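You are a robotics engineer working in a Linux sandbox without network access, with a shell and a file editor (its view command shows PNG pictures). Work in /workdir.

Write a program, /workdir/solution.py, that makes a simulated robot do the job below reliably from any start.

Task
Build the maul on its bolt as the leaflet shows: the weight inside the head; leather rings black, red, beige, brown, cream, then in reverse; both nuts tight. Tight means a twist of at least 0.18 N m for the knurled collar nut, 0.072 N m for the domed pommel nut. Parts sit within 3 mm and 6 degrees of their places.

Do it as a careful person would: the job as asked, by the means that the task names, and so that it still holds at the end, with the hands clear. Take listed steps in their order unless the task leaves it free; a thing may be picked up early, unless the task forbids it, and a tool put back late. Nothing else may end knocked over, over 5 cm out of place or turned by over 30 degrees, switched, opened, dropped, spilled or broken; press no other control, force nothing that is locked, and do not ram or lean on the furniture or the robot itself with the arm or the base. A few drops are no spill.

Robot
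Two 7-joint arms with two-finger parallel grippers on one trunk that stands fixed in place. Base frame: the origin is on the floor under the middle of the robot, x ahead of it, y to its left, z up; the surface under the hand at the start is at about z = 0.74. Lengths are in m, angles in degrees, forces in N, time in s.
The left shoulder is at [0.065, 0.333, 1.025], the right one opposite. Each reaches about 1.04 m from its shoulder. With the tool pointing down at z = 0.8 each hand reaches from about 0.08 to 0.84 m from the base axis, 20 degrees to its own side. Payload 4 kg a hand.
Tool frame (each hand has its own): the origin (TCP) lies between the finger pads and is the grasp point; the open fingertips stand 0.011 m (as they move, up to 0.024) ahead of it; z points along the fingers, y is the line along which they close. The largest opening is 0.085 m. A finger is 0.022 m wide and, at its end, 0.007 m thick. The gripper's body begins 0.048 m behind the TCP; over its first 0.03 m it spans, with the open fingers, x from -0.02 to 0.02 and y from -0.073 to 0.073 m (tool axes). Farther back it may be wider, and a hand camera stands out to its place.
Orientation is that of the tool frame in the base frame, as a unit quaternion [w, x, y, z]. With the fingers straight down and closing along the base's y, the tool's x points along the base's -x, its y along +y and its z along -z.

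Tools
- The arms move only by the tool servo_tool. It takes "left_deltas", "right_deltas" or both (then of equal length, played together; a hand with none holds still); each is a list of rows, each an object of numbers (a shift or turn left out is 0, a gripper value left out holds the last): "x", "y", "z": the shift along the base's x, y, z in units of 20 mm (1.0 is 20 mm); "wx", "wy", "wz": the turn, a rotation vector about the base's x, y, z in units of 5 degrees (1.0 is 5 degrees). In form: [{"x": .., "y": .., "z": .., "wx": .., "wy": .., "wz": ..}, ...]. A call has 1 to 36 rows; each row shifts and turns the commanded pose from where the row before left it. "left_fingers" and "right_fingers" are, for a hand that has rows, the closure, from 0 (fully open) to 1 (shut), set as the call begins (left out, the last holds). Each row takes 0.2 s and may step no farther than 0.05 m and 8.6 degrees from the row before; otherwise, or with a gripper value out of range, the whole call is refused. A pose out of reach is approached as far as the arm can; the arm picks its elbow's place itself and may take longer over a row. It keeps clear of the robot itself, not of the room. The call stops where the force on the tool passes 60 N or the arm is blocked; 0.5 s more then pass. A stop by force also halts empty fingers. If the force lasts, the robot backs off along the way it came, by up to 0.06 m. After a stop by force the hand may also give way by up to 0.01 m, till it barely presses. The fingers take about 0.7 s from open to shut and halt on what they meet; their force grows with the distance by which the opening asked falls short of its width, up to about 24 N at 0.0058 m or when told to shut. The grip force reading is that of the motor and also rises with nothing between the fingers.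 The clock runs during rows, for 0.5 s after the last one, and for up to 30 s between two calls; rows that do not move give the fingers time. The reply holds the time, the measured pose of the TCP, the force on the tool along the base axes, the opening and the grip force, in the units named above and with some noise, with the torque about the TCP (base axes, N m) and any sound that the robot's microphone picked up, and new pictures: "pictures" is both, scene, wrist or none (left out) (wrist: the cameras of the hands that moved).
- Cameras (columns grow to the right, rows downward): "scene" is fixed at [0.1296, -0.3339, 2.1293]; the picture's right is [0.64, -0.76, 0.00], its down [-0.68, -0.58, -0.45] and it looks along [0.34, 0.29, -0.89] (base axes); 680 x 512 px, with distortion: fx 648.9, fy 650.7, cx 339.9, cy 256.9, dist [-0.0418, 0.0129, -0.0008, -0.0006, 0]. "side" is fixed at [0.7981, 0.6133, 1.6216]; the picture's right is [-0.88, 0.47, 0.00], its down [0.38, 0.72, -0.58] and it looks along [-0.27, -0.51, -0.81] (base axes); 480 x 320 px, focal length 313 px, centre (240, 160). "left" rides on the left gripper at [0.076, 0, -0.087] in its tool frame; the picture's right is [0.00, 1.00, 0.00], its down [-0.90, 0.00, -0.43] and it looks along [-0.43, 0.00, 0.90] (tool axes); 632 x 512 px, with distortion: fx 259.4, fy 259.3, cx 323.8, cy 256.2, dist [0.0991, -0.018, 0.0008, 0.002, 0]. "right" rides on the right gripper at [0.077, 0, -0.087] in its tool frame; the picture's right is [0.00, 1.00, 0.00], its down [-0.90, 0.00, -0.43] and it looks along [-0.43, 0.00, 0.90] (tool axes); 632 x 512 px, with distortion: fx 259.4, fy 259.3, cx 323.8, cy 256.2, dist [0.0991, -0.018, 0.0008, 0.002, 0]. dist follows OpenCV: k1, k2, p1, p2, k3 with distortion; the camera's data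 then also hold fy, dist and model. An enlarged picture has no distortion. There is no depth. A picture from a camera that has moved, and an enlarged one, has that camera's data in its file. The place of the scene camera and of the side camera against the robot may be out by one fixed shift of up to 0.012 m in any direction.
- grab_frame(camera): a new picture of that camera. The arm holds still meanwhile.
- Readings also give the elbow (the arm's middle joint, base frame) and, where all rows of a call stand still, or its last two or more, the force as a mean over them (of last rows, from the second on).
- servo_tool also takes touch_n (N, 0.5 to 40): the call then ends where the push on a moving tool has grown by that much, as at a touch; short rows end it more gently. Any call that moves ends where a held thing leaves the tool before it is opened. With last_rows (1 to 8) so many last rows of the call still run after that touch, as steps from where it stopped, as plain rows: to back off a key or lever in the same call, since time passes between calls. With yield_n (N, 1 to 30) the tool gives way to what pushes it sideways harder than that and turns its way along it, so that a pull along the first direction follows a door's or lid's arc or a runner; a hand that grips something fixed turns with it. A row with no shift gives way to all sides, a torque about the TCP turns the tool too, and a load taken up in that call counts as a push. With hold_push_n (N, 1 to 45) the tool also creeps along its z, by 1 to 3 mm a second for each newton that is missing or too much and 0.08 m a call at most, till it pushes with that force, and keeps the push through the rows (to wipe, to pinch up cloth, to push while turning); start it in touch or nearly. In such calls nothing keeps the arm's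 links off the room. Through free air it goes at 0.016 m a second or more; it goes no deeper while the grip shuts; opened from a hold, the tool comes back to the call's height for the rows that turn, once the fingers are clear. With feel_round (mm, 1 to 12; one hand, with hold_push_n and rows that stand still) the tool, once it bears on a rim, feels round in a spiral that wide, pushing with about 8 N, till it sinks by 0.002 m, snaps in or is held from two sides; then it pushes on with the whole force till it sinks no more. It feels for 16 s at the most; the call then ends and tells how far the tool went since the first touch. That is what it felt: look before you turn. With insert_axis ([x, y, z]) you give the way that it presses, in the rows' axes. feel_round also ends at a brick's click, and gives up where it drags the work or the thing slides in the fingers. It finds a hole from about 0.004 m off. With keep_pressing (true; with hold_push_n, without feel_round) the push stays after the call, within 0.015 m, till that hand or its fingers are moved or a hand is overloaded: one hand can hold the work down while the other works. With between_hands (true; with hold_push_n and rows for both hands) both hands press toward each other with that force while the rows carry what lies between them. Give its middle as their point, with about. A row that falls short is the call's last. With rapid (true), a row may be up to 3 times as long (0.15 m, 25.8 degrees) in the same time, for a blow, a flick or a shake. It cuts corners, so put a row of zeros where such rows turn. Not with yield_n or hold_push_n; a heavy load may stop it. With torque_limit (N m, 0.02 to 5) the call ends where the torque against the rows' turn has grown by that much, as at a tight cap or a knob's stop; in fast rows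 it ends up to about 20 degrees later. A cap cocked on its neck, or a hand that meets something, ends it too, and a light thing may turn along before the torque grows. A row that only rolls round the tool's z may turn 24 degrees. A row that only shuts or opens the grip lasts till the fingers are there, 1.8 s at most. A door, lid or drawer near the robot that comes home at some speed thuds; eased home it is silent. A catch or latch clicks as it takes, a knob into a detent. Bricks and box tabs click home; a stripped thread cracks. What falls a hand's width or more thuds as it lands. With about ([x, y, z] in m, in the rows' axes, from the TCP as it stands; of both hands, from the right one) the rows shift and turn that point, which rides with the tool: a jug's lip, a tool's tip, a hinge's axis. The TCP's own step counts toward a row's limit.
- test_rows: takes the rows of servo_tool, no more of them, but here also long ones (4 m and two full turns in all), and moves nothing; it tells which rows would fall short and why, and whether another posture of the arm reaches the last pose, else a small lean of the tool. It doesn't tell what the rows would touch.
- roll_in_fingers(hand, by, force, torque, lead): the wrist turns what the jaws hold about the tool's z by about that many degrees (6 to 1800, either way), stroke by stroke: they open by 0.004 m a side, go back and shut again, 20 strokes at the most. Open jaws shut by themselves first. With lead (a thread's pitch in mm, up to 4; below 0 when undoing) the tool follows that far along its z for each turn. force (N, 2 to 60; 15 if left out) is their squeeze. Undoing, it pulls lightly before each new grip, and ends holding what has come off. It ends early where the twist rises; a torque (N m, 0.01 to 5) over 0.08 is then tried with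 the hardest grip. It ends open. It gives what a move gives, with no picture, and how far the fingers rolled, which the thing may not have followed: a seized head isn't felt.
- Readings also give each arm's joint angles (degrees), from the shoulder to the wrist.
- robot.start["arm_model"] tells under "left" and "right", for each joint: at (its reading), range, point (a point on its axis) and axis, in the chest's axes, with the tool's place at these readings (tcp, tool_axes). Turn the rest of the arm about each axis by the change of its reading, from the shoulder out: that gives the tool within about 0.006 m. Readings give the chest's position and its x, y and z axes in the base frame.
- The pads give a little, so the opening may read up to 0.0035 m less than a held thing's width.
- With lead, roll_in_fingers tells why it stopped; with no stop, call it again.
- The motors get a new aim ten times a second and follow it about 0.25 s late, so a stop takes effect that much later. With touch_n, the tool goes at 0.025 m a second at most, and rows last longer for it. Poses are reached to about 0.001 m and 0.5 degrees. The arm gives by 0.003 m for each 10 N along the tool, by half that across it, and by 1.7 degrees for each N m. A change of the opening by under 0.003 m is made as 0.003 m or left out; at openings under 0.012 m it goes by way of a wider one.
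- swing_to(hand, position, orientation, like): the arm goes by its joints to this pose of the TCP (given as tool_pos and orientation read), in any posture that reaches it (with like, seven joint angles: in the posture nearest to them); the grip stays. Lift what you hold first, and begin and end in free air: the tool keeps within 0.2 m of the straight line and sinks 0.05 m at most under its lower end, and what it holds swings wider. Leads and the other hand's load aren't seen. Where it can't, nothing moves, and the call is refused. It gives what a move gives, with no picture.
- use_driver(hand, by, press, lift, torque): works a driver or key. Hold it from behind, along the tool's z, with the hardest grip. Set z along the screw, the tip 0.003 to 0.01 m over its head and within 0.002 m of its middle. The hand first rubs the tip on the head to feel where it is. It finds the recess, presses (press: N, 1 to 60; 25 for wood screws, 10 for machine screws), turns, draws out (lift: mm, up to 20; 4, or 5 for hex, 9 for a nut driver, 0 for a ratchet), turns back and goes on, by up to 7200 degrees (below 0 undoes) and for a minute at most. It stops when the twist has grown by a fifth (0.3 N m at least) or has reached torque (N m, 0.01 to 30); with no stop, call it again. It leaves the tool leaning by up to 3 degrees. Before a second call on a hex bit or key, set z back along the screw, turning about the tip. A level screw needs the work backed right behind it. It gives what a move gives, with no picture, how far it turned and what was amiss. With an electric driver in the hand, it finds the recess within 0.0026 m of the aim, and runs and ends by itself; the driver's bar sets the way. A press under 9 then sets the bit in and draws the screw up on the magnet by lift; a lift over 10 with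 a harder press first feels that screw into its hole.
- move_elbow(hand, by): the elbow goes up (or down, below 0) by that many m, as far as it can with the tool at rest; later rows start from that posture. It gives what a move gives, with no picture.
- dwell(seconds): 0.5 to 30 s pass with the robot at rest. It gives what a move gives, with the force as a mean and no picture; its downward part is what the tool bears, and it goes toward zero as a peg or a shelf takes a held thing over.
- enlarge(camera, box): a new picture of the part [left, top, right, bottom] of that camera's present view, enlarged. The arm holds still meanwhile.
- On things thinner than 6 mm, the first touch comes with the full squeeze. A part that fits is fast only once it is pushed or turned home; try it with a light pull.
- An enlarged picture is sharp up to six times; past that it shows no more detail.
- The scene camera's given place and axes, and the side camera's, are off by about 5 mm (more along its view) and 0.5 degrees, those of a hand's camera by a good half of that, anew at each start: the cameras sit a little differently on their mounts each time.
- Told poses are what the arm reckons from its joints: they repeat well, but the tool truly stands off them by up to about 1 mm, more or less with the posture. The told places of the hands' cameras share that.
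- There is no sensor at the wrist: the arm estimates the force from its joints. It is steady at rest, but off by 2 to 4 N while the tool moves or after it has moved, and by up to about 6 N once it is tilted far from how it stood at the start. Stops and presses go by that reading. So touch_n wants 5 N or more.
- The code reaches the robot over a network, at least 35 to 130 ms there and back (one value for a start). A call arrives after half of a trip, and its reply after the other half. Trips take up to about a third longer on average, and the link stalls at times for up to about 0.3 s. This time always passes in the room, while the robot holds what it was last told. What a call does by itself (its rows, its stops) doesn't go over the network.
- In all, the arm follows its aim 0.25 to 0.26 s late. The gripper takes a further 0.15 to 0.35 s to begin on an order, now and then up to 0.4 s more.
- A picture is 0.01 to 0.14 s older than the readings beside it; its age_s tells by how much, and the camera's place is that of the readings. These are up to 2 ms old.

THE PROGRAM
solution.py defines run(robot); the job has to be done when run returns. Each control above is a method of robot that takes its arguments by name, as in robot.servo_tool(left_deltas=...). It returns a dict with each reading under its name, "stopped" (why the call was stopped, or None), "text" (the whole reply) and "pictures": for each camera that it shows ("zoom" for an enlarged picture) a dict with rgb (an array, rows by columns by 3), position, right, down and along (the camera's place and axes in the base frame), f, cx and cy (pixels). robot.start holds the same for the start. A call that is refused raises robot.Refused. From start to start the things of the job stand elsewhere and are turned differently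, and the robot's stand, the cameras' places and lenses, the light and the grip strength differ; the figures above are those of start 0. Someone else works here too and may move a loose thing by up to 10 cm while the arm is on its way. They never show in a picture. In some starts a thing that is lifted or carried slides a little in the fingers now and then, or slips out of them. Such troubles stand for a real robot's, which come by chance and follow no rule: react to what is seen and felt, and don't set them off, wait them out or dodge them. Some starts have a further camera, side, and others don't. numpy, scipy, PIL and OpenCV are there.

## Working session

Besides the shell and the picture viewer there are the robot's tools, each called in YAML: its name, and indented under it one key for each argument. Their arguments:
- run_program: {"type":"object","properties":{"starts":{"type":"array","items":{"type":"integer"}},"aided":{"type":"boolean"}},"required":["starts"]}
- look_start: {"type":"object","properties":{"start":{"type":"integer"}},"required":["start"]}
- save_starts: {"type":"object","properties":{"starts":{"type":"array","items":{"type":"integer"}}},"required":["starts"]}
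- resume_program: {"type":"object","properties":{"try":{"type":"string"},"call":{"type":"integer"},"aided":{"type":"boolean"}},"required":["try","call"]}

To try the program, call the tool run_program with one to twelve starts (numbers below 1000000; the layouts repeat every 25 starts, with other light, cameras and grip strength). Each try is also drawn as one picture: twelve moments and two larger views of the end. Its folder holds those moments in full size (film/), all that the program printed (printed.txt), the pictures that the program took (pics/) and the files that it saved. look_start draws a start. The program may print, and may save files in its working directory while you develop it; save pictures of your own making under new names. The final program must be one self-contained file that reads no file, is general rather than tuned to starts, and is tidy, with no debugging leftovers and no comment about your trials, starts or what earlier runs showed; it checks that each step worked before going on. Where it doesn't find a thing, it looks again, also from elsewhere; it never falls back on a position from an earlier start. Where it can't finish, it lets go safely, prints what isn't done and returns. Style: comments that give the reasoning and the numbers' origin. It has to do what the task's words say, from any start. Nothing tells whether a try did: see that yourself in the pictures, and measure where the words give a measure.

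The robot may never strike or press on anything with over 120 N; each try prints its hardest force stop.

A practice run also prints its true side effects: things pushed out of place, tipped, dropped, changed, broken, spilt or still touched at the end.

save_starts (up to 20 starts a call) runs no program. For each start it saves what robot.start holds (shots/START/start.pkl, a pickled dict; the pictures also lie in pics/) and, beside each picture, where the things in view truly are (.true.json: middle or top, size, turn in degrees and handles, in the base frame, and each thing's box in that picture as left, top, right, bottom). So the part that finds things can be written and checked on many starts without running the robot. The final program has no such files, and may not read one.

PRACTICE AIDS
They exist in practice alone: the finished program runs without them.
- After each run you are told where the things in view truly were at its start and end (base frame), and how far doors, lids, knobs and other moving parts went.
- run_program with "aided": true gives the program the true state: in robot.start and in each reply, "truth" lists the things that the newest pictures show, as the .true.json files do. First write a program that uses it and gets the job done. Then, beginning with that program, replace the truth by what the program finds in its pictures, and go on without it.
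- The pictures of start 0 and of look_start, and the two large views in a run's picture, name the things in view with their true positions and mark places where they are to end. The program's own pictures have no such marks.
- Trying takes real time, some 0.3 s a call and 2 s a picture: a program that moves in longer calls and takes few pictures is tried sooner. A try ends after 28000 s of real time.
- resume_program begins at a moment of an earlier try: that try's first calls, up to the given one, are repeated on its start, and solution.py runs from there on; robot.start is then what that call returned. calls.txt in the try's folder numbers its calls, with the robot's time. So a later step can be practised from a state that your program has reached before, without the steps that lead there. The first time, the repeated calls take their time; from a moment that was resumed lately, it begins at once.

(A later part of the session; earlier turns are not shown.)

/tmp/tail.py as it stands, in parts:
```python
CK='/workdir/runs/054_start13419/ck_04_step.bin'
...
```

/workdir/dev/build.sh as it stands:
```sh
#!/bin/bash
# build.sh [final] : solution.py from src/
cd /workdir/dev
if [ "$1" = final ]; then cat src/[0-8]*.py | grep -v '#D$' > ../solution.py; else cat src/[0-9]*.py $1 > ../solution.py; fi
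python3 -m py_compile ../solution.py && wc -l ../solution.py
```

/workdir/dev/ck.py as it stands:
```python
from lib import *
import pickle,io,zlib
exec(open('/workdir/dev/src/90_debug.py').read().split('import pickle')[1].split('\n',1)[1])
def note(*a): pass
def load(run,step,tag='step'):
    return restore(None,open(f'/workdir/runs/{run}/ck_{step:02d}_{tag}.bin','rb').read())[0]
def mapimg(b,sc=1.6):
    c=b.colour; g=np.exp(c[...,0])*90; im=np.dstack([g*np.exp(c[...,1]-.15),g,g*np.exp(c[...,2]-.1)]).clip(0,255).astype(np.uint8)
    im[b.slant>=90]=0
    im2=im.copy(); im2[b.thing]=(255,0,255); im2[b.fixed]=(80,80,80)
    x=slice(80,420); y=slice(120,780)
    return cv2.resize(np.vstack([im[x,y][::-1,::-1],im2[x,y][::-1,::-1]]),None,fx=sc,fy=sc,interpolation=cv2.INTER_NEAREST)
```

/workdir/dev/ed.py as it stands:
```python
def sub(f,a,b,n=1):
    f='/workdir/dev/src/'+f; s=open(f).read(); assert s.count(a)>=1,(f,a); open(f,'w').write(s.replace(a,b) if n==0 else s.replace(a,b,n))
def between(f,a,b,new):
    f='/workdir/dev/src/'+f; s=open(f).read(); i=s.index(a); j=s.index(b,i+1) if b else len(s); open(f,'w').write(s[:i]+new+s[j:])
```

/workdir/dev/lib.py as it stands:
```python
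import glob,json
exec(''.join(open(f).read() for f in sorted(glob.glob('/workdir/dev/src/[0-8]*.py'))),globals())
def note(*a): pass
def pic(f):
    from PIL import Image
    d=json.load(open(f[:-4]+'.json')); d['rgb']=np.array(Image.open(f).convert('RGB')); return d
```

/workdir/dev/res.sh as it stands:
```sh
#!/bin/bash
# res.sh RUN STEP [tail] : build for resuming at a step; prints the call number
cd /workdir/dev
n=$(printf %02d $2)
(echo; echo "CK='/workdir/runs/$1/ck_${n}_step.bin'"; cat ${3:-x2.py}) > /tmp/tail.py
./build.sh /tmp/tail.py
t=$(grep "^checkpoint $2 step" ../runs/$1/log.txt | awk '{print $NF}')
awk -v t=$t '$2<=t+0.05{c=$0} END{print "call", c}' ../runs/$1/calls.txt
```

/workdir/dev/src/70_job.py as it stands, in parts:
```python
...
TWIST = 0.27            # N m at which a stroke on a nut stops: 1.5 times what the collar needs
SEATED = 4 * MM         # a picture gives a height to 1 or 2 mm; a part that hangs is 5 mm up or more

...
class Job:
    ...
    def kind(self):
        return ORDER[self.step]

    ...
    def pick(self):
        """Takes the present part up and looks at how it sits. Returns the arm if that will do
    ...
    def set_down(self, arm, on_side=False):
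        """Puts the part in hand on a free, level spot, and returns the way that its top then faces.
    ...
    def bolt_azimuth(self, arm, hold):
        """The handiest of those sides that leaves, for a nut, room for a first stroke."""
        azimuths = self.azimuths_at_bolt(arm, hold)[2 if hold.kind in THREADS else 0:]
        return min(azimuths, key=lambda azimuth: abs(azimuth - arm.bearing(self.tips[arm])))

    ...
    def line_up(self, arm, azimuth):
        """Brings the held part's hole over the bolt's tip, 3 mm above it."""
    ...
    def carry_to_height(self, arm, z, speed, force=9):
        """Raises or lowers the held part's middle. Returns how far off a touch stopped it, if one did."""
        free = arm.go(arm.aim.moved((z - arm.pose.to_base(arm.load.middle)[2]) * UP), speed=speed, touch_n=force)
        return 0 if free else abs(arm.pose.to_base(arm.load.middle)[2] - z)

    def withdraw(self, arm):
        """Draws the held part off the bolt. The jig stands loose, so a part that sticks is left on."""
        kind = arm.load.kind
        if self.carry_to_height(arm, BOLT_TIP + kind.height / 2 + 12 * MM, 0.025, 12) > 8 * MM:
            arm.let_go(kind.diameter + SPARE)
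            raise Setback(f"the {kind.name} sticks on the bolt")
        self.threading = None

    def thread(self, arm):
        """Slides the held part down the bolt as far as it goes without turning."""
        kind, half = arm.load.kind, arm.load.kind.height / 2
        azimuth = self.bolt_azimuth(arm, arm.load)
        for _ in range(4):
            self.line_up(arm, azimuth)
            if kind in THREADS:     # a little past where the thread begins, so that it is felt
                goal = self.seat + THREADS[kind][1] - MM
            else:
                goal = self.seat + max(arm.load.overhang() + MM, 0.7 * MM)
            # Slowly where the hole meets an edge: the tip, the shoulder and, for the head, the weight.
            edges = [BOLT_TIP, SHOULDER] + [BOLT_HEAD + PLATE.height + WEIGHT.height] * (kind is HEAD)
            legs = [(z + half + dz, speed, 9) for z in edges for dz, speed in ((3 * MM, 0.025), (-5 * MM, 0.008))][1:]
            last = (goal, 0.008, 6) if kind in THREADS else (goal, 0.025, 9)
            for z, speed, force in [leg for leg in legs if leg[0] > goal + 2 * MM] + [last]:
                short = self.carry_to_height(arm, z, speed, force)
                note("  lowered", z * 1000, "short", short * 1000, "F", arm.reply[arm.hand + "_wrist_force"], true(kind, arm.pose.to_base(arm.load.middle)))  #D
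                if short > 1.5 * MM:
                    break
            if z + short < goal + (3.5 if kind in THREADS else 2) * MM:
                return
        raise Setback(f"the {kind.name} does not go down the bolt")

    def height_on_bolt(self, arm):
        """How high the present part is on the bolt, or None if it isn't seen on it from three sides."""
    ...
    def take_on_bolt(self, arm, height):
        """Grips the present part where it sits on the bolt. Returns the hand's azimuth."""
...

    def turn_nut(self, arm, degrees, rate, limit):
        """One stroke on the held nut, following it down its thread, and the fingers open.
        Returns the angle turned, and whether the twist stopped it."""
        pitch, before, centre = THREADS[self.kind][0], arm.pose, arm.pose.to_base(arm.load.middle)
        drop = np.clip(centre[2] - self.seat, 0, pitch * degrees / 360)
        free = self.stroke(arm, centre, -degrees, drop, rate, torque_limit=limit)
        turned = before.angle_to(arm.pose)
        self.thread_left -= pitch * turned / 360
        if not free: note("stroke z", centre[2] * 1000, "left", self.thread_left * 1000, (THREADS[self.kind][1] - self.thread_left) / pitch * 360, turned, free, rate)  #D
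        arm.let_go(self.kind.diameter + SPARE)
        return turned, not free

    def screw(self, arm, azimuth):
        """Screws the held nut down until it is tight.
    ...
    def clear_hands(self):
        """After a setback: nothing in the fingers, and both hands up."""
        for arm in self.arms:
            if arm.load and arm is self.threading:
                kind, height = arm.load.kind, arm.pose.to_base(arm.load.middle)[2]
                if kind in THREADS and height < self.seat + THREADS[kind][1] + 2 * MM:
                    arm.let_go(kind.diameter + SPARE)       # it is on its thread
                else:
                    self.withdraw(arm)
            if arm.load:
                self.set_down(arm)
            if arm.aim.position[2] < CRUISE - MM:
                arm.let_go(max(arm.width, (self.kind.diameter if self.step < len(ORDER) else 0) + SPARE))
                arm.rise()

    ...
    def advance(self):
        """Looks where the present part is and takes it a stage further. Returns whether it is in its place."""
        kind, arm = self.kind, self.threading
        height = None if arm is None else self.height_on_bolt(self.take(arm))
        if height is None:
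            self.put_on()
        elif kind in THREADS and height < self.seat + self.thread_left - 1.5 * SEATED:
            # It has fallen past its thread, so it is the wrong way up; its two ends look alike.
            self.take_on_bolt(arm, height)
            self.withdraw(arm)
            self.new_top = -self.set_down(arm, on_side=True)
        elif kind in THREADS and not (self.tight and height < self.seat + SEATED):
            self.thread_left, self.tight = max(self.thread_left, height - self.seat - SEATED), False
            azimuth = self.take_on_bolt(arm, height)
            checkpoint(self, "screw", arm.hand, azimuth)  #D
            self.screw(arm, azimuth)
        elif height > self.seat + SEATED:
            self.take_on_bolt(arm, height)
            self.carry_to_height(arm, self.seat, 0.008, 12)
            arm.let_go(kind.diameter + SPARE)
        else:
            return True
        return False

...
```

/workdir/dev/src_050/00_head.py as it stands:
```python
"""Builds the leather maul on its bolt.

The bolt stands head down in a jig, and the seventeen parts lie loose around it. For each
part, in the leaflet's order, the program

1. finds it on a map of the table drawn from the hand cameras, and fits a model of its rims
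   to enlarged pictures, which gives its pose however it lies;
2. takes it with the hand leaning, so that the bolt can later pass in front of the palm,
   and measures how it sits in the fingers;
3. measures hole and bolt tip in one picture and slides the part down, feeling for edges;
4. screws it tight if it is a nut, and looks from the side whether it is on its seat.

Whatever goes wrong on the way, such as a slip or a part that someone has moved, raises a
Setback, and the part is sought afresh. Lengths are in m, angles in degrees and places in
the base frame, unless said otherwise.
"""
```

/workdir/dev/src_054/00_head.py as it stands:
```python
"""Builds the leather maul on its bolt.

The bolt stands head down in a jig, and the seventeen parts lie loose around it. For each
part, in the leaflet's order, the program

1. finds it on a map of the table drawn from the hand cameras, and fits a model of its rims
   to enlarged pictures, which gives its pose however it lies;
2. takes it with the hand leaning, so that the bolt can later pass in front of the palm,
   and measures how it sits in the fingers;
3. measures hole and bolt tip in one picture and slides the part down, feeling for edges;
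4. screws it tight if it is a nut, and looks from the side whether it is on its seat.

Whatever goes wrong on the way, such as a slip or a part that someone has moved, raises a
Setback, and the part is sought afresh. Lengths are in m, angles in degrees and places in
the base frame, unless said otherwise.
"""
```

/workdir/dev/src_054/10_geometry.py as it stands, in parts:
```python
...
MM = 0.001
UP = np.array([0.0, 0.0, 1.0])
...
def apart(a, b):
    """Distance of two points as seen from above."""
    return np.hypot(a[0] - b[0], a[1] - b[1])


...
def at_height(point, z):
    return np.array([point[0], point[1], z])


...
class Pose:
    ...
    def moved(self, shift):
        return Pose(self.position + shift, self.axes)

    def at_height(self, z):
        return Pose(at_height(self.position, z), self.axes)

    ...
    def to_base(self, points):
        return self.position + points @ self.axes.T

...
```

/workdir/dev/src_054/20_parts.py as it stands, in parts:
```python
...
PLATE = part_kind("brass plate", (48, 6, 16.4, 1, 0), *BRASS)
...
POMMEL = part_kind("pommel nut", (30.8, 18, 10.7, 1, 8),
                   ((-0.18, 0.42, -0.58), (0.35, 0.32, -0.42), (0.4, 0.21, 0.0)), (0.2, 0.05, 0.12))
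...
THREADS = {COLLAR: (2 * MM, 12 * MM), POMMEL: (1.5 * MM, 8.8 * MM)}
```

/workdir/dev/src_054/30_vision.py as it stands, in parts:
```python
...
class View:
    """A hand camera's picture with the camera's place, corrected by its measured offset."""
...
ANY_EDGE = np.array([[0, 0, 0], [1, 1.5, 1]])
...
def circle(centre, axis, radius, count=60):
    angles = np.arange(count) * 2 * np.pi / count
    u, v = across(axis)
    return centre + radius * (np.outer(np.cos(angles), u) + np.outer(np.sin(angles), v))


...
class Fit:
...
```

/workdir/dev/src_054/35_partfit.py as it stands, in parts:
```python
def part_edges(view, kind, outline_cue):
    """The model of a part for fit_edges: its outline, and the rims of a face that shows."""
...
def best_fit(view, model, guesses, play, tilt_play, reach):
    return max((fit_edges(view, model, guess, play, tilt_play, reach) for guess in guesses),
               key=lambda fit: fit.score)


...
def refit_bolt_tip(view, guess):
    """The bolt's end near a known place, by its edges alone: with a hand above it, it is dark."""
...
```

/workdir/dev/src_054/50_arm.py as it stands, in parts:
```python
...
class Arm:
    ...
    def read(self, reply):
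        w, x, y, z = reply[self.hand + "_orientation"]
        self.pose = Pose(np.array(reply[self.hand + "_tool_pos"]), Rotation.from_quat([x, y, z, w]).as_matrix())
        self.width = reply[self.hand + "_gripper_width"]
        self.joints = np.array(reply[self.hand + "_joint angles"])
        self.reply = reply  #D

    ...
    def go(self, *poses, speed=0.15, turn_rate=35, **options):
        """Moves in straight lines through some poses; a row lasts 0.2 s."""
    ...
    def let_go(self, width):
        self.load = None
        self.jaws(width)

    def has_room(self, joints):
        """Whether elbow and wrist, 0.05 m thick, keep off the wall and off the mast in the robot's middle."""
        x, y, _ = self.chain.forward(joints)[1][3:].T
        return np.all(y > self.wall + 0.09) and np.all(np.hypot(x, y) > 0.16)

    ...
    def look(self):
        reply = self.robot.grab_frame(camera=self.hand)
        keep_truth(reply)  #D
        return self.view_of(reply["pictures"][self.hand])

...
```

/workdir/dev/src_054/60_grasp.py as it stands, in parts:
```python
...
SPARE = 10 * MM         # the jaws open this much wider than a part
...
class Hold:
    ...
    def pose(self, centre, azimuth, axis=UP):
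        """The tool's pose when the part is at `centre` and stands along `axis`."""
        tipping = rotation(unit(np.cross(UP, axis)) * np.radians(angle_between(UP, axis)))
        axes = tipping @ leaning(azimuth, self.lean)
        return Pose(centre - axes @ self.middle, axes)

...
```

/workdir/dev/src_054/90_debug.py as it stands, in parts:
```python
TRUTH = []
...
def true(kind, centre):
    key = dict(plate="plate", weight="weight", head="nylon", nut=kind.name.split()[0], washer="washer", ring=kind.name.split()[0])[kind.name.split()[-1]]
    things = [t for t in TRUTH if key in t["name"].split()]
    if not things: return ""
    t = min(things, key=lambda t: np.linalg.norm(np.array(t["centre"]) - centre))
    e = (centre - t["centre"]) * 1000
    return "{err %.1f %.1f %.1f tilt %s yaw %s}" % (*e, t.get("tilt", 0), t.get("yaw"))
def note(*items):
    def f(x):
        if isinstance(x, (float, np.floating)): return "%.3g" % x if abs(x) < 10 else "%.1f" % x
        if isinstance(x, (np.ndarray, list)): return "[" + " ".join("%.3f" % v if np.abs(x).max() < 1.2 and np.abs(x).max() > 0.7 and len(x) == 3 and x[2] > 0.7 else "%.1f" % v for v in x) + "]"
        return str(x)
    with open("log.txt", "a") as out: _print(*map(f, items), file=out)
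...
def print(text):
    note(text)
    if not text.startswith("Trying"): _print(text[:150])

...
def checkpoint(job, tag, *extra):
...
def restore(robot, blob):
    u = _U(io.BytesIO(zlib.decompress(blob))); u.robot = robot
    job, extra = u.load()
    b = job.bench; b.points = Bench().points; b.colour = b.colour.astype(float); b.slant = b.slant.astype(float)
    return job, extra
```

```bash
cd /workdir/dev; cat > t26.py <<'E'
import sys
from ck import *
for run in sys.argv[1:]:
    try: job = load(run, 4)
    except Exception as e: print(run, 'no ck'); continue
    for f in sorted(glob.glob(f'/workdir/runs/{run}/pics/*_zoom.png'), key=lambda f: int(f.split('/')[-1].split('_')[0])):
        d = json.load(open(f[:-4] + '.json'))
        if not (1.09 < d['position'][2] < 1.125 and apart(np.array(d['position']), job.bench.bolt) < 0.03): continue
        best = None
        for arm in job.arms:
            v = View(pic(f)); v.eye = v.eye + arm.offset @ v.axes
            tip = job.tips[arm]
            end = refit_bolt_tip(v, tip)
            g = at_height(tip, 0.825)
            pl = best_fit(v, part_edges(v, PLATE, ANY_EDGE), [Fit(p, UP) for p in np.vstack([g, circle(g, UP, 1.5*MM, 4)])], [2*MM, 2*MM, 1e-5], 0.01, 1.0*MM)
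            if pl.score > 0.3 and end.score > 0.45:
                print(run, f.split('/')[-1], arm.hand, 'tip', np.round(end.centre[:2]*1000, 1), round(end.score, 2), 'plate-tip', np.round((pl.centre - end.centre)[:2]*1000, 1), round(pl.score, 2), flush=True)
E
ls ../runs/054_start13002/pics | wc -l; OMP_NUM_THREADS=1 timeout 550 python3 t26.py 054_start13419 054_start13002 054_start13115 054_start13209
```

```text
316
054_start13419 257_zoom.png left tip [627.1 -70.7] 0.88 plate-tip [0.  0.2] 0.53
054_start13419 257_zoom.png right tip [627.9 -69.8] 0.82 plate-tip [-0.2  0.3] 0.46
054_start13002 229_zoom.png left tip [625.5 -68.4] 0.96 plate-tip [-0.5  0.1] 0.53
054_start13002 229_zoom.png right tip [623.1 -68.9] 0.48 plate-tip [ 1.7 -3.2] 0.44
054_start13002 473_zoom.png left tip [625.5 -68.4] 0.91 plate-tip [-0.2  0.3] 0.46
054_start13002 503_zoom.png left tip [625.4 -68.2] 0.89 plate-tip [ 0.  -0.4] 0.33
054_start13002 503_zoom.png right tip [624.2 -70.9] 0.75 plate-tip [ 0.4 -0.5] 0.33
054_start13002 564_zoom.png left tip [625.3 -68.3] 0.86 plate-tip [-0.2  0.3] 0.36
054_start13115 231_zoom.png left tip [ 674.4 -119. ] 0.93 plate-tip [ 0.9 -0.3] 0.51
054_start13115 231_zoom.png right tip [ 676.8 -119.3] 0.92 plate-tip [ 0.9 -0.4] 0.47
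054_start13115 462_zoom.png left tip [ 674.1 -119.3] 0.91 plate-tip [0.8 0.3] 0.39
054_start13115 462_zoom.png right tip [ 676.3 -119.4] 0.9 plate-tip [0.9 0.2] 0.38
054_start13115 491_zoom.png right tip [ 674.3 -119.4] 0.8 plate-tip [0.3 0.3] 0.37
054_start13115 526_zoom.png left tip [ 672.8 -121. ] 0.77 plate-tip [0.4 0.6] 0.3
054_start13115 526_zoom.png right tip [ 674.5 -119.1] 0.77 plate-tip [0.3 0.3] 0.33
054_start13209 302_zoom.png left tip [625.8  32. ] 0.9 plate-tip [ 0.3 -0.1] 0.51
054_start13209 302_zoom.png right tip [626.7  31.4] 0.83 plate-tip [0.2 0.1] 0.46
054_start13209 545_zoom.png left tip [625.4  32. ] 0.88 plate-tip [ 0.4 -0.1] 0.38
054_start13209 545_zoom.png right tip [627.   31.1] 0.83 plate-tip [-0.  -0.1] 0.33
054_start13209 597_zoom.png left tip [625.4  32.1] 0.78 plate-tip [ 0.2 -0. ] 0.38
054_start13209 597_zoom.png right tip [626.4  31.5] 0.76 plate-tip [0.2 0. ] 0.34
```

```bash
cd /workdir/runs; for k in 4 16; do echo "step $k"; for d in 04[4-9]_* 054_*; do [ -f $d/log.txt ] && awk -v k=$k '/^=====/{s=$2} s==k && /^on bolt/{gsub(/[\[\]]/,""); printf "%s(%s) ", $5, $6} END{printf "| "}' $d/log.txt; done; echo; done; cd ../dev; grep -n "def rise" -B2 -A6 src/50_arm.py >/dev/null; grep -h "STOP" ../runs/054_*/log.txt | grep -v "twist\|torque" | cut -c1-200 | head -40
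```

```text
step 4
12.7(0.652) 0.6(0.581) | 11.9(0.673) 0.1(0.606) | 11.0(0.667) -0.8(0.606) | 11.2(0.674) -0.6(0.597) | 11.0(0.641) -0.3(0.546) | 10.3(0.646) -0.7(0.562) | | 13.5(0.689) 1.6(0.619) | 11.1(0.625) -0.8(0.56) | 11.9(0.687) 0.2(0.606) | | 13.9(0.666) 2.3(0.622) | 11.2(0.671) 0.1(0.613) | 11.6(0.66) 0.0(0.603) | 10.9(0.671) -0.9(0.614) | 12.9(0.671) 0.914(0.601) | 11.7(0.676) 0.4(0.61) | 11.2(0.652) 0.5(0.592) | 11.1(0.669) -0.7(0.592) | 11.0(0.666) -1.2(0.577) | 11.3(0.665) -0.2(0.603) | | | | 11.5(0.674) 0.1(0.602) | 12.7(0.65) 0.6(0.576) | 12.8(0.672) 0.920(0.596) | 10.9(0.675) -1.0(0.61) | 0.764(0.633) | 11.1(0.647) -0.4(0.557) | 11.2(0.665) -0.2(0.579) | 12.3(0.666) 0.5(0.596) | 11.9(0.658) -0.1(0.593) | 10.7(0.62) -1.0(0.552) | 12.4(0.665) 0.715(0.586) | 11.5(0.684) 0.3(0.625) | 
step 16
10.4(0.728) 1.032(0.733) | 9.3(0.733) 0.1(0.676) | 8.9(0.704) 0.2(0.697) | 9.1(0.724) 0.0(0.711) | 8.1(0.726) -0.5(0.725) | | | 9.9(0.682) 0.878(0.682) | 11.0(0.745) 1.9(0.729) | 9.9(0.722) 0.7(0.703) | | 9.2(0.743) -0.1(0.725) | 9.6(0.738) 0.738(0.714) | 10.2(0.748) 1.175(0.747) | 9.4(0.731) 0.3(0.698) | 9.7(0.723) 0.711(0.74) | 9.7(0.721) -0.1(0.699) | 9.4(0.717) -0.1(0.723) | 10.7(0.732) 1.8(0.745) | 10.2(0.718) 1.6(0.711) | 8.8(0.727) 0.2(0.744) | | | | 10.4(0.732) 2.2(0.688) | 9.8(0.738) 1.3(0.743) | 9.6(0.731) 0.5(0.691) | 9.6(0.731) 0.6(0.691) | | 9.2(0.763) -0.4(0.747) | 8.7(0.722) -0.5(0.728) | 8.9(0.725) -0.0(0.73) | 9.6(0.755) 0.906(0.745) | 9.8(0.769) 0.719(0.768) | 10.4(0.739) 1.7(0.701) | 9.2(0.728) 0.6(0.714) | 
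left STOP stopped in row 5 (left hand): the held thing left the tool; the commanded pose is now the measured one [0.631 0.192 0.838] [-2.9 2.6 -1.6]
left STOP stopped (left hand): the held thing left the tool; the commanded pose is now the measured one [0.734 0.281 1.050] [-4.2 -3.3 0.7]
left STOP stopped in row 8 (left hand): the force on the tool changed by as much as was asked; the commanded pose now li [0.499 0.121 0.789] [-5.2 1.3 0.3]
right STOP stopped (right hand): the held thing left the tool; the commanded pose is now the measured one [0.587 -0.088 1.026] [1.2 1.4 1.8]
left STOP stopped in row 5 (left hand): the held thing left the tool; the commanded pose is now the measured one [0.518 0.122 0.945] [-0.7 0.2 -0.3]
right STOP stopped (right hand): the held thing left the tool; the commanded pose is now the measured one [0.685 -0.107 1.051] [-0.6 1.7 1.3]
right STOP stopped (right hand): the held thing left the tool; the commanded pose is now the measured one [0.560 -0.396 1.043] [1.3 0.4 1.4]
right STOP stopped (right hand): the held thing left the tool; the commanded pose is now the measured one [0.641 -0.119 1.052] [-1.7 2.7 1.8]
left STOP stopped in row 4 (left hand): the force on the tool changed by as much as was asked; the commanded pose now li [0.621 -0.066 0.864] [2.3 1.2 -1.3]
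left STOP stopped (left hand): the held thing left the tool; the commanded pose is now the measured one [0.640 0.225 1.053] [2.4 -8.0 0.3]
left STOP stopped in row 28 (left hand): the force on the tool changed by as much as was asked; the commanded pose now l [0.619 -0.065 0.993] [0.8 -2.9 -9.4]
left STOP stopped in row 8 (left hand): the force on the tool changed by as much as was asked; the commanded pose now li [0.533 0.091 0.779] [0.4 -0.1 0.5]
left STOP stopped in row 6 (left hand): the force on the tool changed by as much as was asked; the commanded pose now li [0.734 0.268 0.817] [-1.1 3.3 -0.3]
left STOP stopped in row 9 (left hand): the force on the tool changed by as much as was asked; the commanded pose now li [0.729 0.261 0.798] [-0.9 1.8 1.8]
left STOP stopped in row 7 (left hand): the force on the tool changed by as much as was asked; the commanded pose now li [0.476 0.126 0.795] [1.3 -0.1 1.7]
left STOP stopped in row 5 (left hand): the held thing left the tool; the commanded pose is now the measured one [0.530 0.283 0.946] [-0.5 -0.9 -1.2]
```

```bash
cd /workdir/dev; python3 - <<'E'
from ed import *
sub('50_arm.py','''    def has_room(self, joints):''','''    def burden(self):
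        """The downward force on the hand at rest (N), give or take the joints' friction of 3 N."""
        return -self.robot.dwell(seconds=0.5)[self.hand + "_wrist_force"][2]

    def has_room(self, joints):''')
sub('70_job.py','''    def turn_nut(self, arm, degrees, rate, limit):''','''    def lift_to_thread(self, arm):
        """Lifts a held nut that has dropped past its thread. Returns whether the thread has
        taken it, which it does halfway up: the bolt and its parts then hang on it, with 10 N."""
        length, before = THREADS[self.kind][1], arm.burden()
        self.carry_to_height(arm, self.seat + length + MM, 0.008, 20)
        after = arm.burden()  #D
        note("lift to thread", before, after, true(self.kind, arm.pose.to_base(arm.load.middle)))  #D
        if arm.burden() < before + 6:
            return False
        self.thread_left = length / 2
        self.carry_to_height(arm, self.seat + self.thread_left, 0.008, 15)
        return True

    def turn_nut(self, arm, degrees, rate, limit):''')
between('70_job.py','''        elif kind in THREADS and height < self.seat + self.thread_left - 1.5 * SEATED:''','''        elif height > self.seat + SEATED:''','''        elif kind in THREADS and not (self.tight and height < self.seat + SEATED):
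            dropped = height < self.seat + self.thread_left - SEATED
            self.thread_left, self.tight = max(self.thread_left, height - self.seat - SEATED), False
            azimuth = self.take_on_bolt(arm, height)
            checkpoint(self, "screw", arm.hand, azimuth)  #D
            if not dropped or self.lift_to_thread(arm):
                self.screw(arm, azimuth)
            else:       # it is the wrong way up, which doesn't show since the collar's two ends look alike
                self.withdraw(arm)
                self.new_top = -self.set_down(arm, on_side=True)
''')
E
cat ed.py; grep -n "def advance" -A26 src/70_job.py
cat > x15.py <<'E'

def run(robot):
    job, extra = restore(robot, open(CK, "rb").read())
    for a in job.arms: a.read(robot.start); a.aim = a.pose
    job.threading = job.left; job.thread_left = 11.8 * MM; job.tight = False
    for i in range(6):
        if job.advance(): break
    note("done", i)
    job.left.look()
    for t in TRUTH:
        if "collar" in t["name"]: note(t["centre"], t["yaw"])
E
./res.sh 054_start13419 4 x15.py
```

```text
def sub(f,a,b,n=1):
    f='/workdir/dev/src/'+f; s=open(f).read(); assert s.count(a)>=1,(f,a); open(f,'w').write(s.replace(a,b) if n==0 else s.replace(a,b,n))
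def between(f,a,b,new):
    f='/workdir/dev/src/'+f; s=open(f).read(); i=s.index(a); j=s.index(b,i+1) if b else len(s); open(f,'w').write(s[:i]+new+s[j:])
636:    def advance(self):
637-        """Looks where the present part is and takes it a stage further. Returns whether it is in its place."""
638-        kind, arm = self.kind, self.threading
639-        height = None if arm is None else self.height_on_bolt(self.take(arm))
640-        if height is None:
641-            self.put_on()
642-        elif kind in THREADS and not (self.tight and height < self.seat + SEATED):
643-            dropped = height < self.seat + self.thread_left - SEATED
644-            self.thread_left, self.tight = max(self.thread_left, height - self.seat - SEATED), False
645-            azimuth = self.take_on_bolt(arm, height)
646-            checkpoint(self, "screw", arm.hand, azimuth)  #D
647-            if not dropped or self.lift_to_thread(arm):
648-                self.screw(arm, azimuth)
649-            else:       # it is the wrong way up, which doesn't show since the collar's two ends look alike
650-                self.withdraw(arm)
651-                self.new_top = -self.set_down(arm, on_side=True)
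652-        elif height > self.seat + SEATED:
653-            self.take_on_bolt(arm, height)
654-            self.carry_to_height(arm, self.seat, 0.008, 12)
655-            arm.let_go(kind.diameter + SPARE)
656-        else:
657-            return True
658-        return False
659-
660-    def mount(self):
661-        """Puts the next part on."""
662-        self.hint = self.tall[self.kind].centre if self.kind in self.tall else None
1883 ../solution.py
call 190 303.0 s servo_tool
```

resume_program:
  try: "054_start13419"
  call: 228
  aided: true

```text
start 13419: the program ran to its end; ended at 615 s after 153 calls; force stops 0; side effects: none; picture: runs/060_start13419/film.png
truly, at the start (base frame, m): brass head plate middle [0.635, 0.274, 0.759], turned -90.0 degrees; nylon head middle [0.775, 0.306, 0.772], turned 4.0 degrees; brass head plate middle [0.725, 0.194, 0.759], turned -90.0 degrees; steel weight middle [0.588, 0.12, 0.774], turned 110.0 degrees; black leather ring middle [0.501, -0.466, 0.751], turned 136.0 degrees; red leather ring middle [0.404, 0.246, 0.745], turned -76.0 degrees; beige leather ring middle [0.727, -0.212, 0.753], turned 53.0 degrees; brown leather ring middle [0.651, 0.098, 0.753], turned -68.0 degrees; cream leather ring middle [0.654, -0.307, 0.753], turned 52.0 degrees; cream leather ring middle [0.5, 0.322, 0.751], turned -125.0 degrees; brown leather ring middle [0.39, -0.24, 0.745], turned 164.0 degrees; beige leather ring middle [0.767, -0.456, 0.75], turned -80.0 degrees; red leather ring middle [0.491, -0.259, 0.753], turned 170.0 degrees; black leather ring middle [0.522, 0.25, 0.753], turned 96.0 degrees; butt washer middle [0.625, -0.415, 0.758], turned -90.0 degrees; knurled collar nut middle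 [0.636, 0.178, 0.754], turned 31.0 degrees
truly, at the end (base frame, m): brass head plate middle [0.625, -0.07, 0.825], turned -32.0 degrees; nylon head middle [0.626, -0.07, 0.796], turned -53.0 degrees; brass head plate middle [0.625, -0.07, 0.767], turned -118.0 degrees; black leather ring middle [0.501, -0.466, 0.751], turned 136.0 degrees; red leather ring middle [0.404, 0.246, 0.745], turned -76.0 degrees; beige leather ring middle [0.727, -0.212, 0.753], turned 53.0 degrees; brown leather ring middle [0.651, 0.098, 0.753], turned -68.0 degrees; cream leather ring middle [0.654, -0.307, 0.753], turned 52.0 degrees; cream leather ring middle [0.5, 0.322, 0.751], turned -125.0 degrees; brown leather ring middle [0.39, -0.24, 0.745], turned 164.0 degrees; beige leather ring middle [0.767, -0.456, 0.75], turned -80.0 degrees; red leather ring middle [0.491, -0.259, 0.753], turned 170.0 degrees; black leather ring middle [0.522, 0.25, 0.753], turned 96.0 degrees; butt washer middle [0.625, -0.415, 0.758], turned -90.0 degrees; knurled collar nut middle [0.625, -0.07, 0.834], turned -47.0 degrees; domed pommel nut middle [0.684, -0.367, 0.757], turned -43.0 degrees
```

```bash
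cd /workdir; cut -c1-200 runs/060_start13419/log.txt
```

```text
on bolt [-0.8 0.6 0.5] 0.614 {err 1.6 -0.2 0.5 tilt 0 yaw -27.0}
checkpoint 4 screw t 374.6
   miss [-0.0 0.0 -2.5] 8 0.008
lift to thread 1.1 10.3 {err 2.2 -0.7 10.0 tilt 0 yaw -27.0}
   miss [-0.4 -0.4 -1.8] 7 0.15
   miss [-1.9 -1.9 0.2] 11 0.15
   miss [-1.4 -1.0 -0.6] 11 0.15
   miss [-1.8 -0.6 -0.1] 11 0.15
left STOP stopped in row 6 (left hand): the torque grew by the amount asked; the commanded pose is now the measured one [0.619 -0.069 0.856] [2.6 -0.6 1.9]
stroke z 835.4 left 0.936 1991.6 8.93 False 10
left STOP stopped in row 10 (left hand): the torque grew by the amount asked; the commanded pose is now the measured one [0.621 -0.066 0.854] [-0.6 -2.1 -1.4]
stroke z 833.3 left 0.339 2098.9 17.3 False 10
   miss [-1.2 -1.1 0.1] 1 0.15
left STOP stopped in row 16 (left hand): the torque grew by the amount asked; the commanded pose is now the measured one [0.623 -0.064 0.855] [-2.3 -2.4 -1.8]
stroke z 834.2 left 0.174 2128.7 29.8 False 10
left STOP stopped in row 15 (left hand): the torque grew by the amount asked; the commanded pose is now the measured one [0.624 -0.064 0.855] [-1.2 -1.2 -0.8]
stroke z 834.4 left 0.0334 2154.0 25.3 False 10
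left STOP stopped in row 6 (left hand): the torque grew by the amount asked; the commanded pose is now the measured one [0.620 -0.067 0.855] [0.9 -2.3 0.6]
stroke z 834.4 left -0.0171 2163.1 9.08 False 10
left STOP stopped in row 3 (left hand): the torque grew by the amount asked; the commanded pose is now the measured one [0.621 -0.066 0.854] [0.2 -0.9 -1.9]
stroke z 833.7 left -0.0284 2165.1 2.04 False 10
left STOP stopped in row 6 (left hand): the torque grew by the amount asked; the commanded pose is now the measured one [0.622 -0.063 0.855] [-0.4 -0.5 0.6]
stroke z 834.2 left -0.079 2174.2 9.11 False 10
left STOP stopped in row 3 (left hand): the torque grew by the amount asked; the commanded pose is now the measured one [0.620 -0.068 0.855] [3.1 -0.8 1.0]
stroke z 834.4 left -0.0985 2177.7 3.49 False 10
left STOP stopped in row 9 (left hand): the torque grew by the amount asked; the commanded pose is now the measured one [0.622 -0.065 0.855] [1.9 -3.1 -1.8]
stroke z 834.1 left -0.173 2191.1 13.4 False 10
left STOP stopped in row 3 (left hand): the torque grew by the amount asked; the commanded pose is now the measured one [0.622 -0.065 0.855] [0.7 -0.5 -1.2]
stroke z 834.4 left -0.179 2192.3 1.23 False 10
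   miss [-1.7 -0.5 0.0] 12 0.15
   miss [-0.2 1.3 -1.3] 5 0.22
on bolt [-0.8 0.4 0.3] 0.627 {err 1.5 -0.4 0.3 tilt 0 yaw -47.0}
done 1
[0.625 -0.070 0.834] -47.0
```

```bash
cd /workdir/dev; cat > x16.py <<'E'

def show(job, arm, tag):
    arm.look()
    for t in TRUTH:
        if "pommel" in t["name"]: note(tag, t["centre"], t["yaw"], t.get("tilt"))

def run(robot):
    job, extra = restore(robot, open(CK, "rb").read())
    for a in job.arms: a.read(robot.start); a.aim = a.pose
    job.hint = None; job.failed, job.threading, job.new_top = [], None, None
    while (arm := job.pick()) is None: pass
    job.thread_left, job.tight = THREADS[POMMEL][1], False
    job.line_up(arm, job.bolt_azimuth(arm, arm.load))
    show(job, arm, "over")
    arm.let_go(POMMEL.diameter + SPARE)
    robot.dwell(seconds=1)
    show(job, arm, "dropped")
    screw = job.screw
    def spy(arm, az):
        show(job, arm, "before screwing"); screw(arm, az)
    job.screw = spy
    for i in range(6):
        if job.advance(): break
    note("done", i)
    show(job, arm, "end")
E
./res.sh 054_start13002 16 x16.py
```

```text
1897 ../solution.py
call 722 1269.5 s servo_tool
```

resume_program:
  try: "054_start13002"
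  call: 722
  aided: true

```text
start 13002: the program crashed; ended at 1311 s after 34 calls; force stops 0; side effects: maul pommel is still touched; picture: runs/061_start13002/film.png
truly, at the start (base frame, m): brass head plate middle [0.625, 0.258, 0.759], turned -87.0 degrees; nylon head middle [0.735, 0.265, 0.774], turned -121.0 degrees; brass head plate middle [0.718, 0.182, 0.759], turned -87.0 degrees; steel weight middle [0.568, 0.162, 0.774], turned 112.0 degrees; black leather ring middle [0.506, -0.467, 0.753], turned -18.0 degrees; red leather ring middle [0.495, 0.254, 0.753], turned 148.0 degrees; beige leather ring middle [0.663, -0.28, 0.753], turned -57.0 degrees; brown leather ring middle [0.604, 0.104, 0.753], turned 152.0 degrees; cream leather ring middle [0.599, -0.351, 0.753], turned -101.0 degrees; cream leather ring middle [0.488, 0.114, 0.75], turned -88.0 degrees; brown leather ring middle [0.37, -0.248, 0.745], turned -128.0 degrees; beige leather ring middle [0.73, -0.331, 0.753], turned 64.0 degrees; red leather ring middle [0.505, -0.236, 0.753], turned -143.0 degrees; black leather ring middle [0.444, 0.172, 0.745], turned 166.0 degrees; butt washer middle [0.62, -0.427, 0.758], turned -84.0 degrees; knurled collar nut middle [0.737, 0.067, 0.754], turned -4.0 degrees
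truly, at the end (base frame, m): brass head plate middle [0.625, -0.069, 0.825], turned -124.0 degrees; nylon head middle [0.625, -0.068, 0.796], turned -155.0 degrees; brass head plate middle [0.625, -0.07, 0.767], turned -129.0 degrees; steel weight middle [0.625, -0.069, 0.796], turned 95.0 degrees; black leather ring middle [0.625, -0.068, 0.935], turned 24.0 degrees; red leather ring middle [0.625, -0.069, 0.855], turned 77.0 degrees; beige leather ring middle [0.625, -0.068, 0.915], turned 10.0 degrees; brown leather ring middle [0.625, -0.069, 0.875], turned 135.0 degrees; cream leather ring middle [0.625, -0.069, 0.885], turned -74.0 degrees; cream leather ring middle [0.625, -0.068, 0.895], turned 6.0 degrees; brown leather ring middle [0.625, -0.068, 0.905], turned 168.0 degrees; beige leather ring middle [0.625, -0.069, 0.865], turned 89.0 degrees; red leather ring middle [0.625, -0.068, 0.925], turned -84.0 degrees; black leather ring middle [0.625, -0.069, 0.845], turned -151.0 degrees; butt washer middle [0.625, -0.068, 0.942], turned -48.0 degrees; knurled collar nut middle [0.625, -0.069, 0.834], turned -26.0 degrees
Traceback (most recent call last):
  File "solution.py", line 1895, in run
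    if job.advance(): break
       ~~~~~~~~~~~^^
  File "solution.py", line 1752, in advance
    checkpoint(self, "screw", arm.hand, azimuth)  #D
    ~~~~~~~~~~^^^^^^^^^^^^^^^^^^^^^^^^^^^^^^^^^^
  File "solution.py", line 1862, in checkpoint
    f = io.BytesIO(); p = _P(f); p.robot = job.robot; p.dump((job, extra))
                                                      ~~~~~~^^^^^^^^^^^^^^
AttributeError: Can't get local object 'run.<locals>.spy'
```

```bash
cd /workdir; cut -c1-200 runs/061_start13002/log.txt
```

```text
identify pommel nut [644.6 -225.1 757.2] 0 0.576  colour [-11.2 42.5 -63.1]
closer [643.6 -225.2 758.0] 0 0.619 
closer [643.5 -225.2 757.8] 0 0.536 
  foot 749.3 748.0
final [643.4 -225.2 757.8] 0 0.532 
grasp right az 0 lean 38 roll -1.39e-17 overhang -2.5
in hand [-0.1 -0.1 0.4] 38.0 0.633 w 0.0305 
line up [0.0 -0.1 0.3] 38.0 0.701 tip [-0.1 -0.0 0.0] 0.77
on bolt [-0.5 -0.5 10.6] 0.709 
```

```bash
cd /workdir/dev; cat > x16.py <<'E'

def checkpoint(*a): pass
def run(robot):
    job, extra = restore(robot, open(CK, "rb").read())
    for a in job.arms: a.read(robot.start); a.aim = a.pose
    job.hint = None; job.failed, job.threading, job.new_top = [], None, None
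    while (arm := job.pick()) is None: pass
    job.thread_left, job.tight = THREADS[POMMEL][1], False
    job.line_up(arm, job.bolt_azimuth(arm, arm.load))
    arm.go(arm.aim.moved(np.array([0.0, 0.0, 9 * MM])), speed=0.03)
    arm.let_go(POMMEL.diameter + SPARE)
    robot.dwell(seconds=1)
    h = job.height_on_bolt(arm)
    if h is not None and h < job.seat + 5 * MM:
        for i in range(6):
            if job.advance(): break
        note("done", i)
E
./res.sh 054_start13002 16 x16.py
```

```text
1889 ../solution.py
call 722 1269.5 s servo_tool
```

resume_program:
  try: "054_start13002"
  call: 722

```text
start 13002: the program ran to its end; ended at 1305 s after 27 calls; force stops 0; side effects: none; picture: runs/062_start13002/film.png
truly, at the start (base frame, m): brass head plate middle [0.625, 0.258, 0.759], turned -87.0 degrees; nylon head middle [0.735, 0.265, 0.774], turned -121.0 degrees; brass head plate middle [0.718, 0.182, 0.759], turned -87.0 degrees; steel weight middle [0.568, 0.162, 0.774], turned 112.0 degrees; black leather ring middle [0.506, -0.467, 0.753], turned -18.0 degrees; red leather ring middle [0.495, 0.254, 0.753], turned 148.0 degrees; beige leather ring middle [0.663, -0.28, 0.753], turned -57.0 degrees; brown leather ring middle [0.604, 0.104, 0.753], turned 152.0 degrees; cream leather ring middle [0.599, -0.351, 0.753], turned -101.0 degrees; cream leather ring middle [0.488, 0.114, 0.75], turned -88.0 degrees; brown leather ring middle [0.37, -0.248, 0.745], turned -128.0 degrees; beige leather ring middle [0.73, -0.331, 0.753], turned 64.0 degrees; red leather ring middle [0.505, -0.236, 0.753], turned -143.0 degrees; black leather ring middle [0.444, 0.172, 0.745], turned 166.0 degrees; butt washer middle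 [0.62, -0.427, 0.758], turned -84.0 degrees; knurled collar nut middle [0.737, 0.067, 0.754], turned -4.0 degrees
truly, at the end (base frame, m): brass head plate middle [0.625, -0.069, 0.825], turned -124.0 degrees; nylon head middle [0.625, -0.069, 0.796], turned -154.0 degrees; brass head plate middle [0.625, -0.07, 0.767], turned -128.0 degrees; black leather ring middle [0.625, -0.07, 0.935], turned 22.0 degrees; red leather ring middle [0.625, -0.069, 0.855], turned 77.0 degrees; beige leather ring middle [0.625, -0.07, 0.915], turned 9.0 degrees; brown leather ring middle [0.625, -0.069, 0.875], turned 134.0 degrees; cream leather ring middle [0.625, -0.069, 0.885], turned -75.0 degrees; cream leather ring middle [0.625, -0.069, 0.895], turned 6.0 degrees; brown leather ring middle [0.625, -0.07, 0.905], turned 168.0 degrees; beige leather ring middle [0.625, -0.069, 0.865], turned 89.0 degrees; red leather ring middle [0.625, -0.07, 0.925], turned -83.0 degrees; black leather ring middle [0.625, -0.069, 0.845], turned -152.0 degrees; butt washer middle [0.625, -0.07, 0.942], turned -50.0 degrees; knurled collar nut middle [0.625, -0.07, 0.834], turned -25.0 degrees; domed pommel nut middle [0.625, -0.07, 0.962], turned 104.0 degrees
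```

```bash
cd /workdir; cut -c1-200 runs/062_start13002/log.txt
```

```text
identify pommel nut [644.5 -224.9 757.1] 0 0.594  colour [-14.4 43.7 -65.5]
closer [643.3 -225.3 757.9] 0 0.643 
closer [643.1 -224.8 757.5] 0 0.54 
  foot 749.1 748.0
final [643.2 -224.8 757.8] 0 0.552 
grasp right az 0 lean 38 roll 0 overhang -2.5
in hand [0.1 0.0 0.4] 38.0 0.645 w 0.0305 
line up [0.0 -0.2 0.0] 38.0 0.682 tip [0.1 0.1 0.0] 0.814
on bolt [-0.4 -0.5 10.7] 0.705 
```

```bash
cd /workdir/dev; python3 - <<'E'
from ed import *
sub('70_job.py','''SEATED = 4 * MM ''','''NEAR_THREAD = 8 * MM    # a held nut this near its thread may be on it, having slid in the fingers
SEATED = 4 * MM ''')
sub('70_job.py','''goal + (3.5 if kind in THREADS else 2) * MM:''','''goal + (NEAR_THREAD if kind in THREADS else 2 * MM):''')
sub('70_job.py','''self.seat + THREADS[kind][1] + 2 * MM:
                    arm.let_go(kind.diameter + SPARE)       # it is on its thread''','''self.seat + THREADS[kind][1] + NEAR_THREAD:
                    arm.let_go(kind.diameter + SPARE)       # a pull would take the bolt out of its jig''')
sub('00_head.py','''   to enlarged pictures, which gives its pose however it lies;
''','''   to enlarged pictures, which gives its pose however it lies; a part that the fingers
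   can't get round is first slid clear;
''')
E
sed -n 1,10p src/70_job.py; cat jig.py; cd ..; python3 dev/jig.py view/j.png runs/054_start*
```

```text
# --------------------------------------------------------------------------- the job

TWIST = 0.27            # N m at which a stroke on a nut stops: 1.5 times what the collar needs
NEAR_THREAD = 8 * MM    # a held nut this near its thread may be on it, having slid in the fingers
SEATED = 4 * MM         # a picture gives a height to 1 or 2 mm; a part that hangs is 5 mm up or more


def seat_heights():
import sys, glob, cv2, numpy as np, json, re
# first and last film frame round the jig, for each run folder
rows=[]
for d in sys.argv[2:]:
    fs=sorted(glob.glob(d+"/film/*.png")+glob.glob(d+"/film/*.jpg"))
    fs=[f for f in fs if re.search(r"/\d+[^/]*$",f)]
    a,b=cv2.imread(fs[0]),cv2.imread(fs[11])
    h,w=a.shape[:2]
    c=(slice(int(h*.40),int(h*.72)),slice(int(w*.44),int(w*.72)))
    im=np.vstack([a[c],b[c]]); im=cv2.resize(im,None,fx=1.6,fy=1.6,interpolation=cv2.INTER_CUBIC)
    cv2.putText(im,d.split("_")[-1],(3,14),0,0.5,(255,255,255),1); rows.append(im)
while len(rows)%4: rows.append(rows[0]*0)
cv2.imwrite(sys.argv[1],np.vstack([np.hstack(rows[i:i+4]) for i in range(0,len(rows),4)]))
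```

View /workdir/view/j.png

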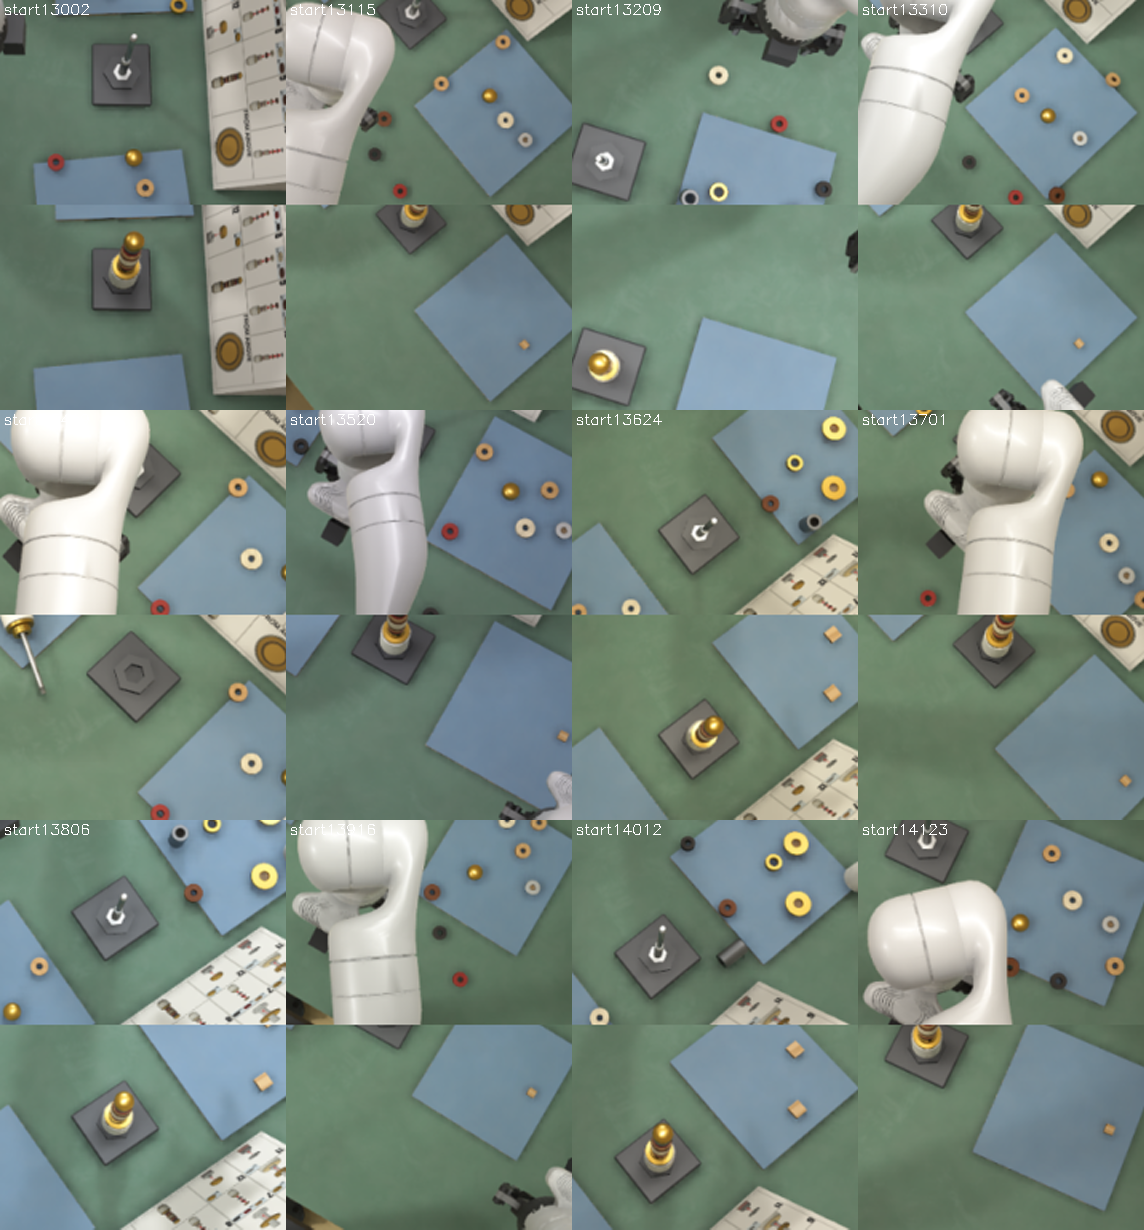

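```bash
cd /workdir; cat > dev/last.py <<'E'
import sys, glob, cv2, numpy as np
rows = []
for d in sys.argv[2:]:
    fs = sorted(glob.glob(d + "/pics/*_zoom.png"), key=lambda f: int(f.split('/')[-1].split('_')[0]))
    im = cv2.resize(cv2.imread(fs[-1]), None, fx=0.55, fy=0.55, interpolation=cv2.INTER_AREA)
    cv2.putText(im, d.split("_")[-1] + " " + fs[-1].split('/')[-1][:4], (3, 14), 0, 0.5, (0, 255, 255), 1); rows.append(im)
while len(rows) % 4: rows.append(rows[0] * 0)
cv2.imwrite(sys.argv[1], np.vstack([np.hstack(rows[i:i + 4]) for i in range(0, len(rows), 4)]))
E
python3 dev/last.py view/j.png runs/054_start*; dev/build.sh final; awk 'length>120' solution.py | wc -l; grep -n "note(\|#D\|checkpoint\|keep_truth" solution.py; python3 -m pyflakes solution.py 2>&1 | head
```

```text
1791 ../solution.py
0
python3.13: No module named pyflakes
```

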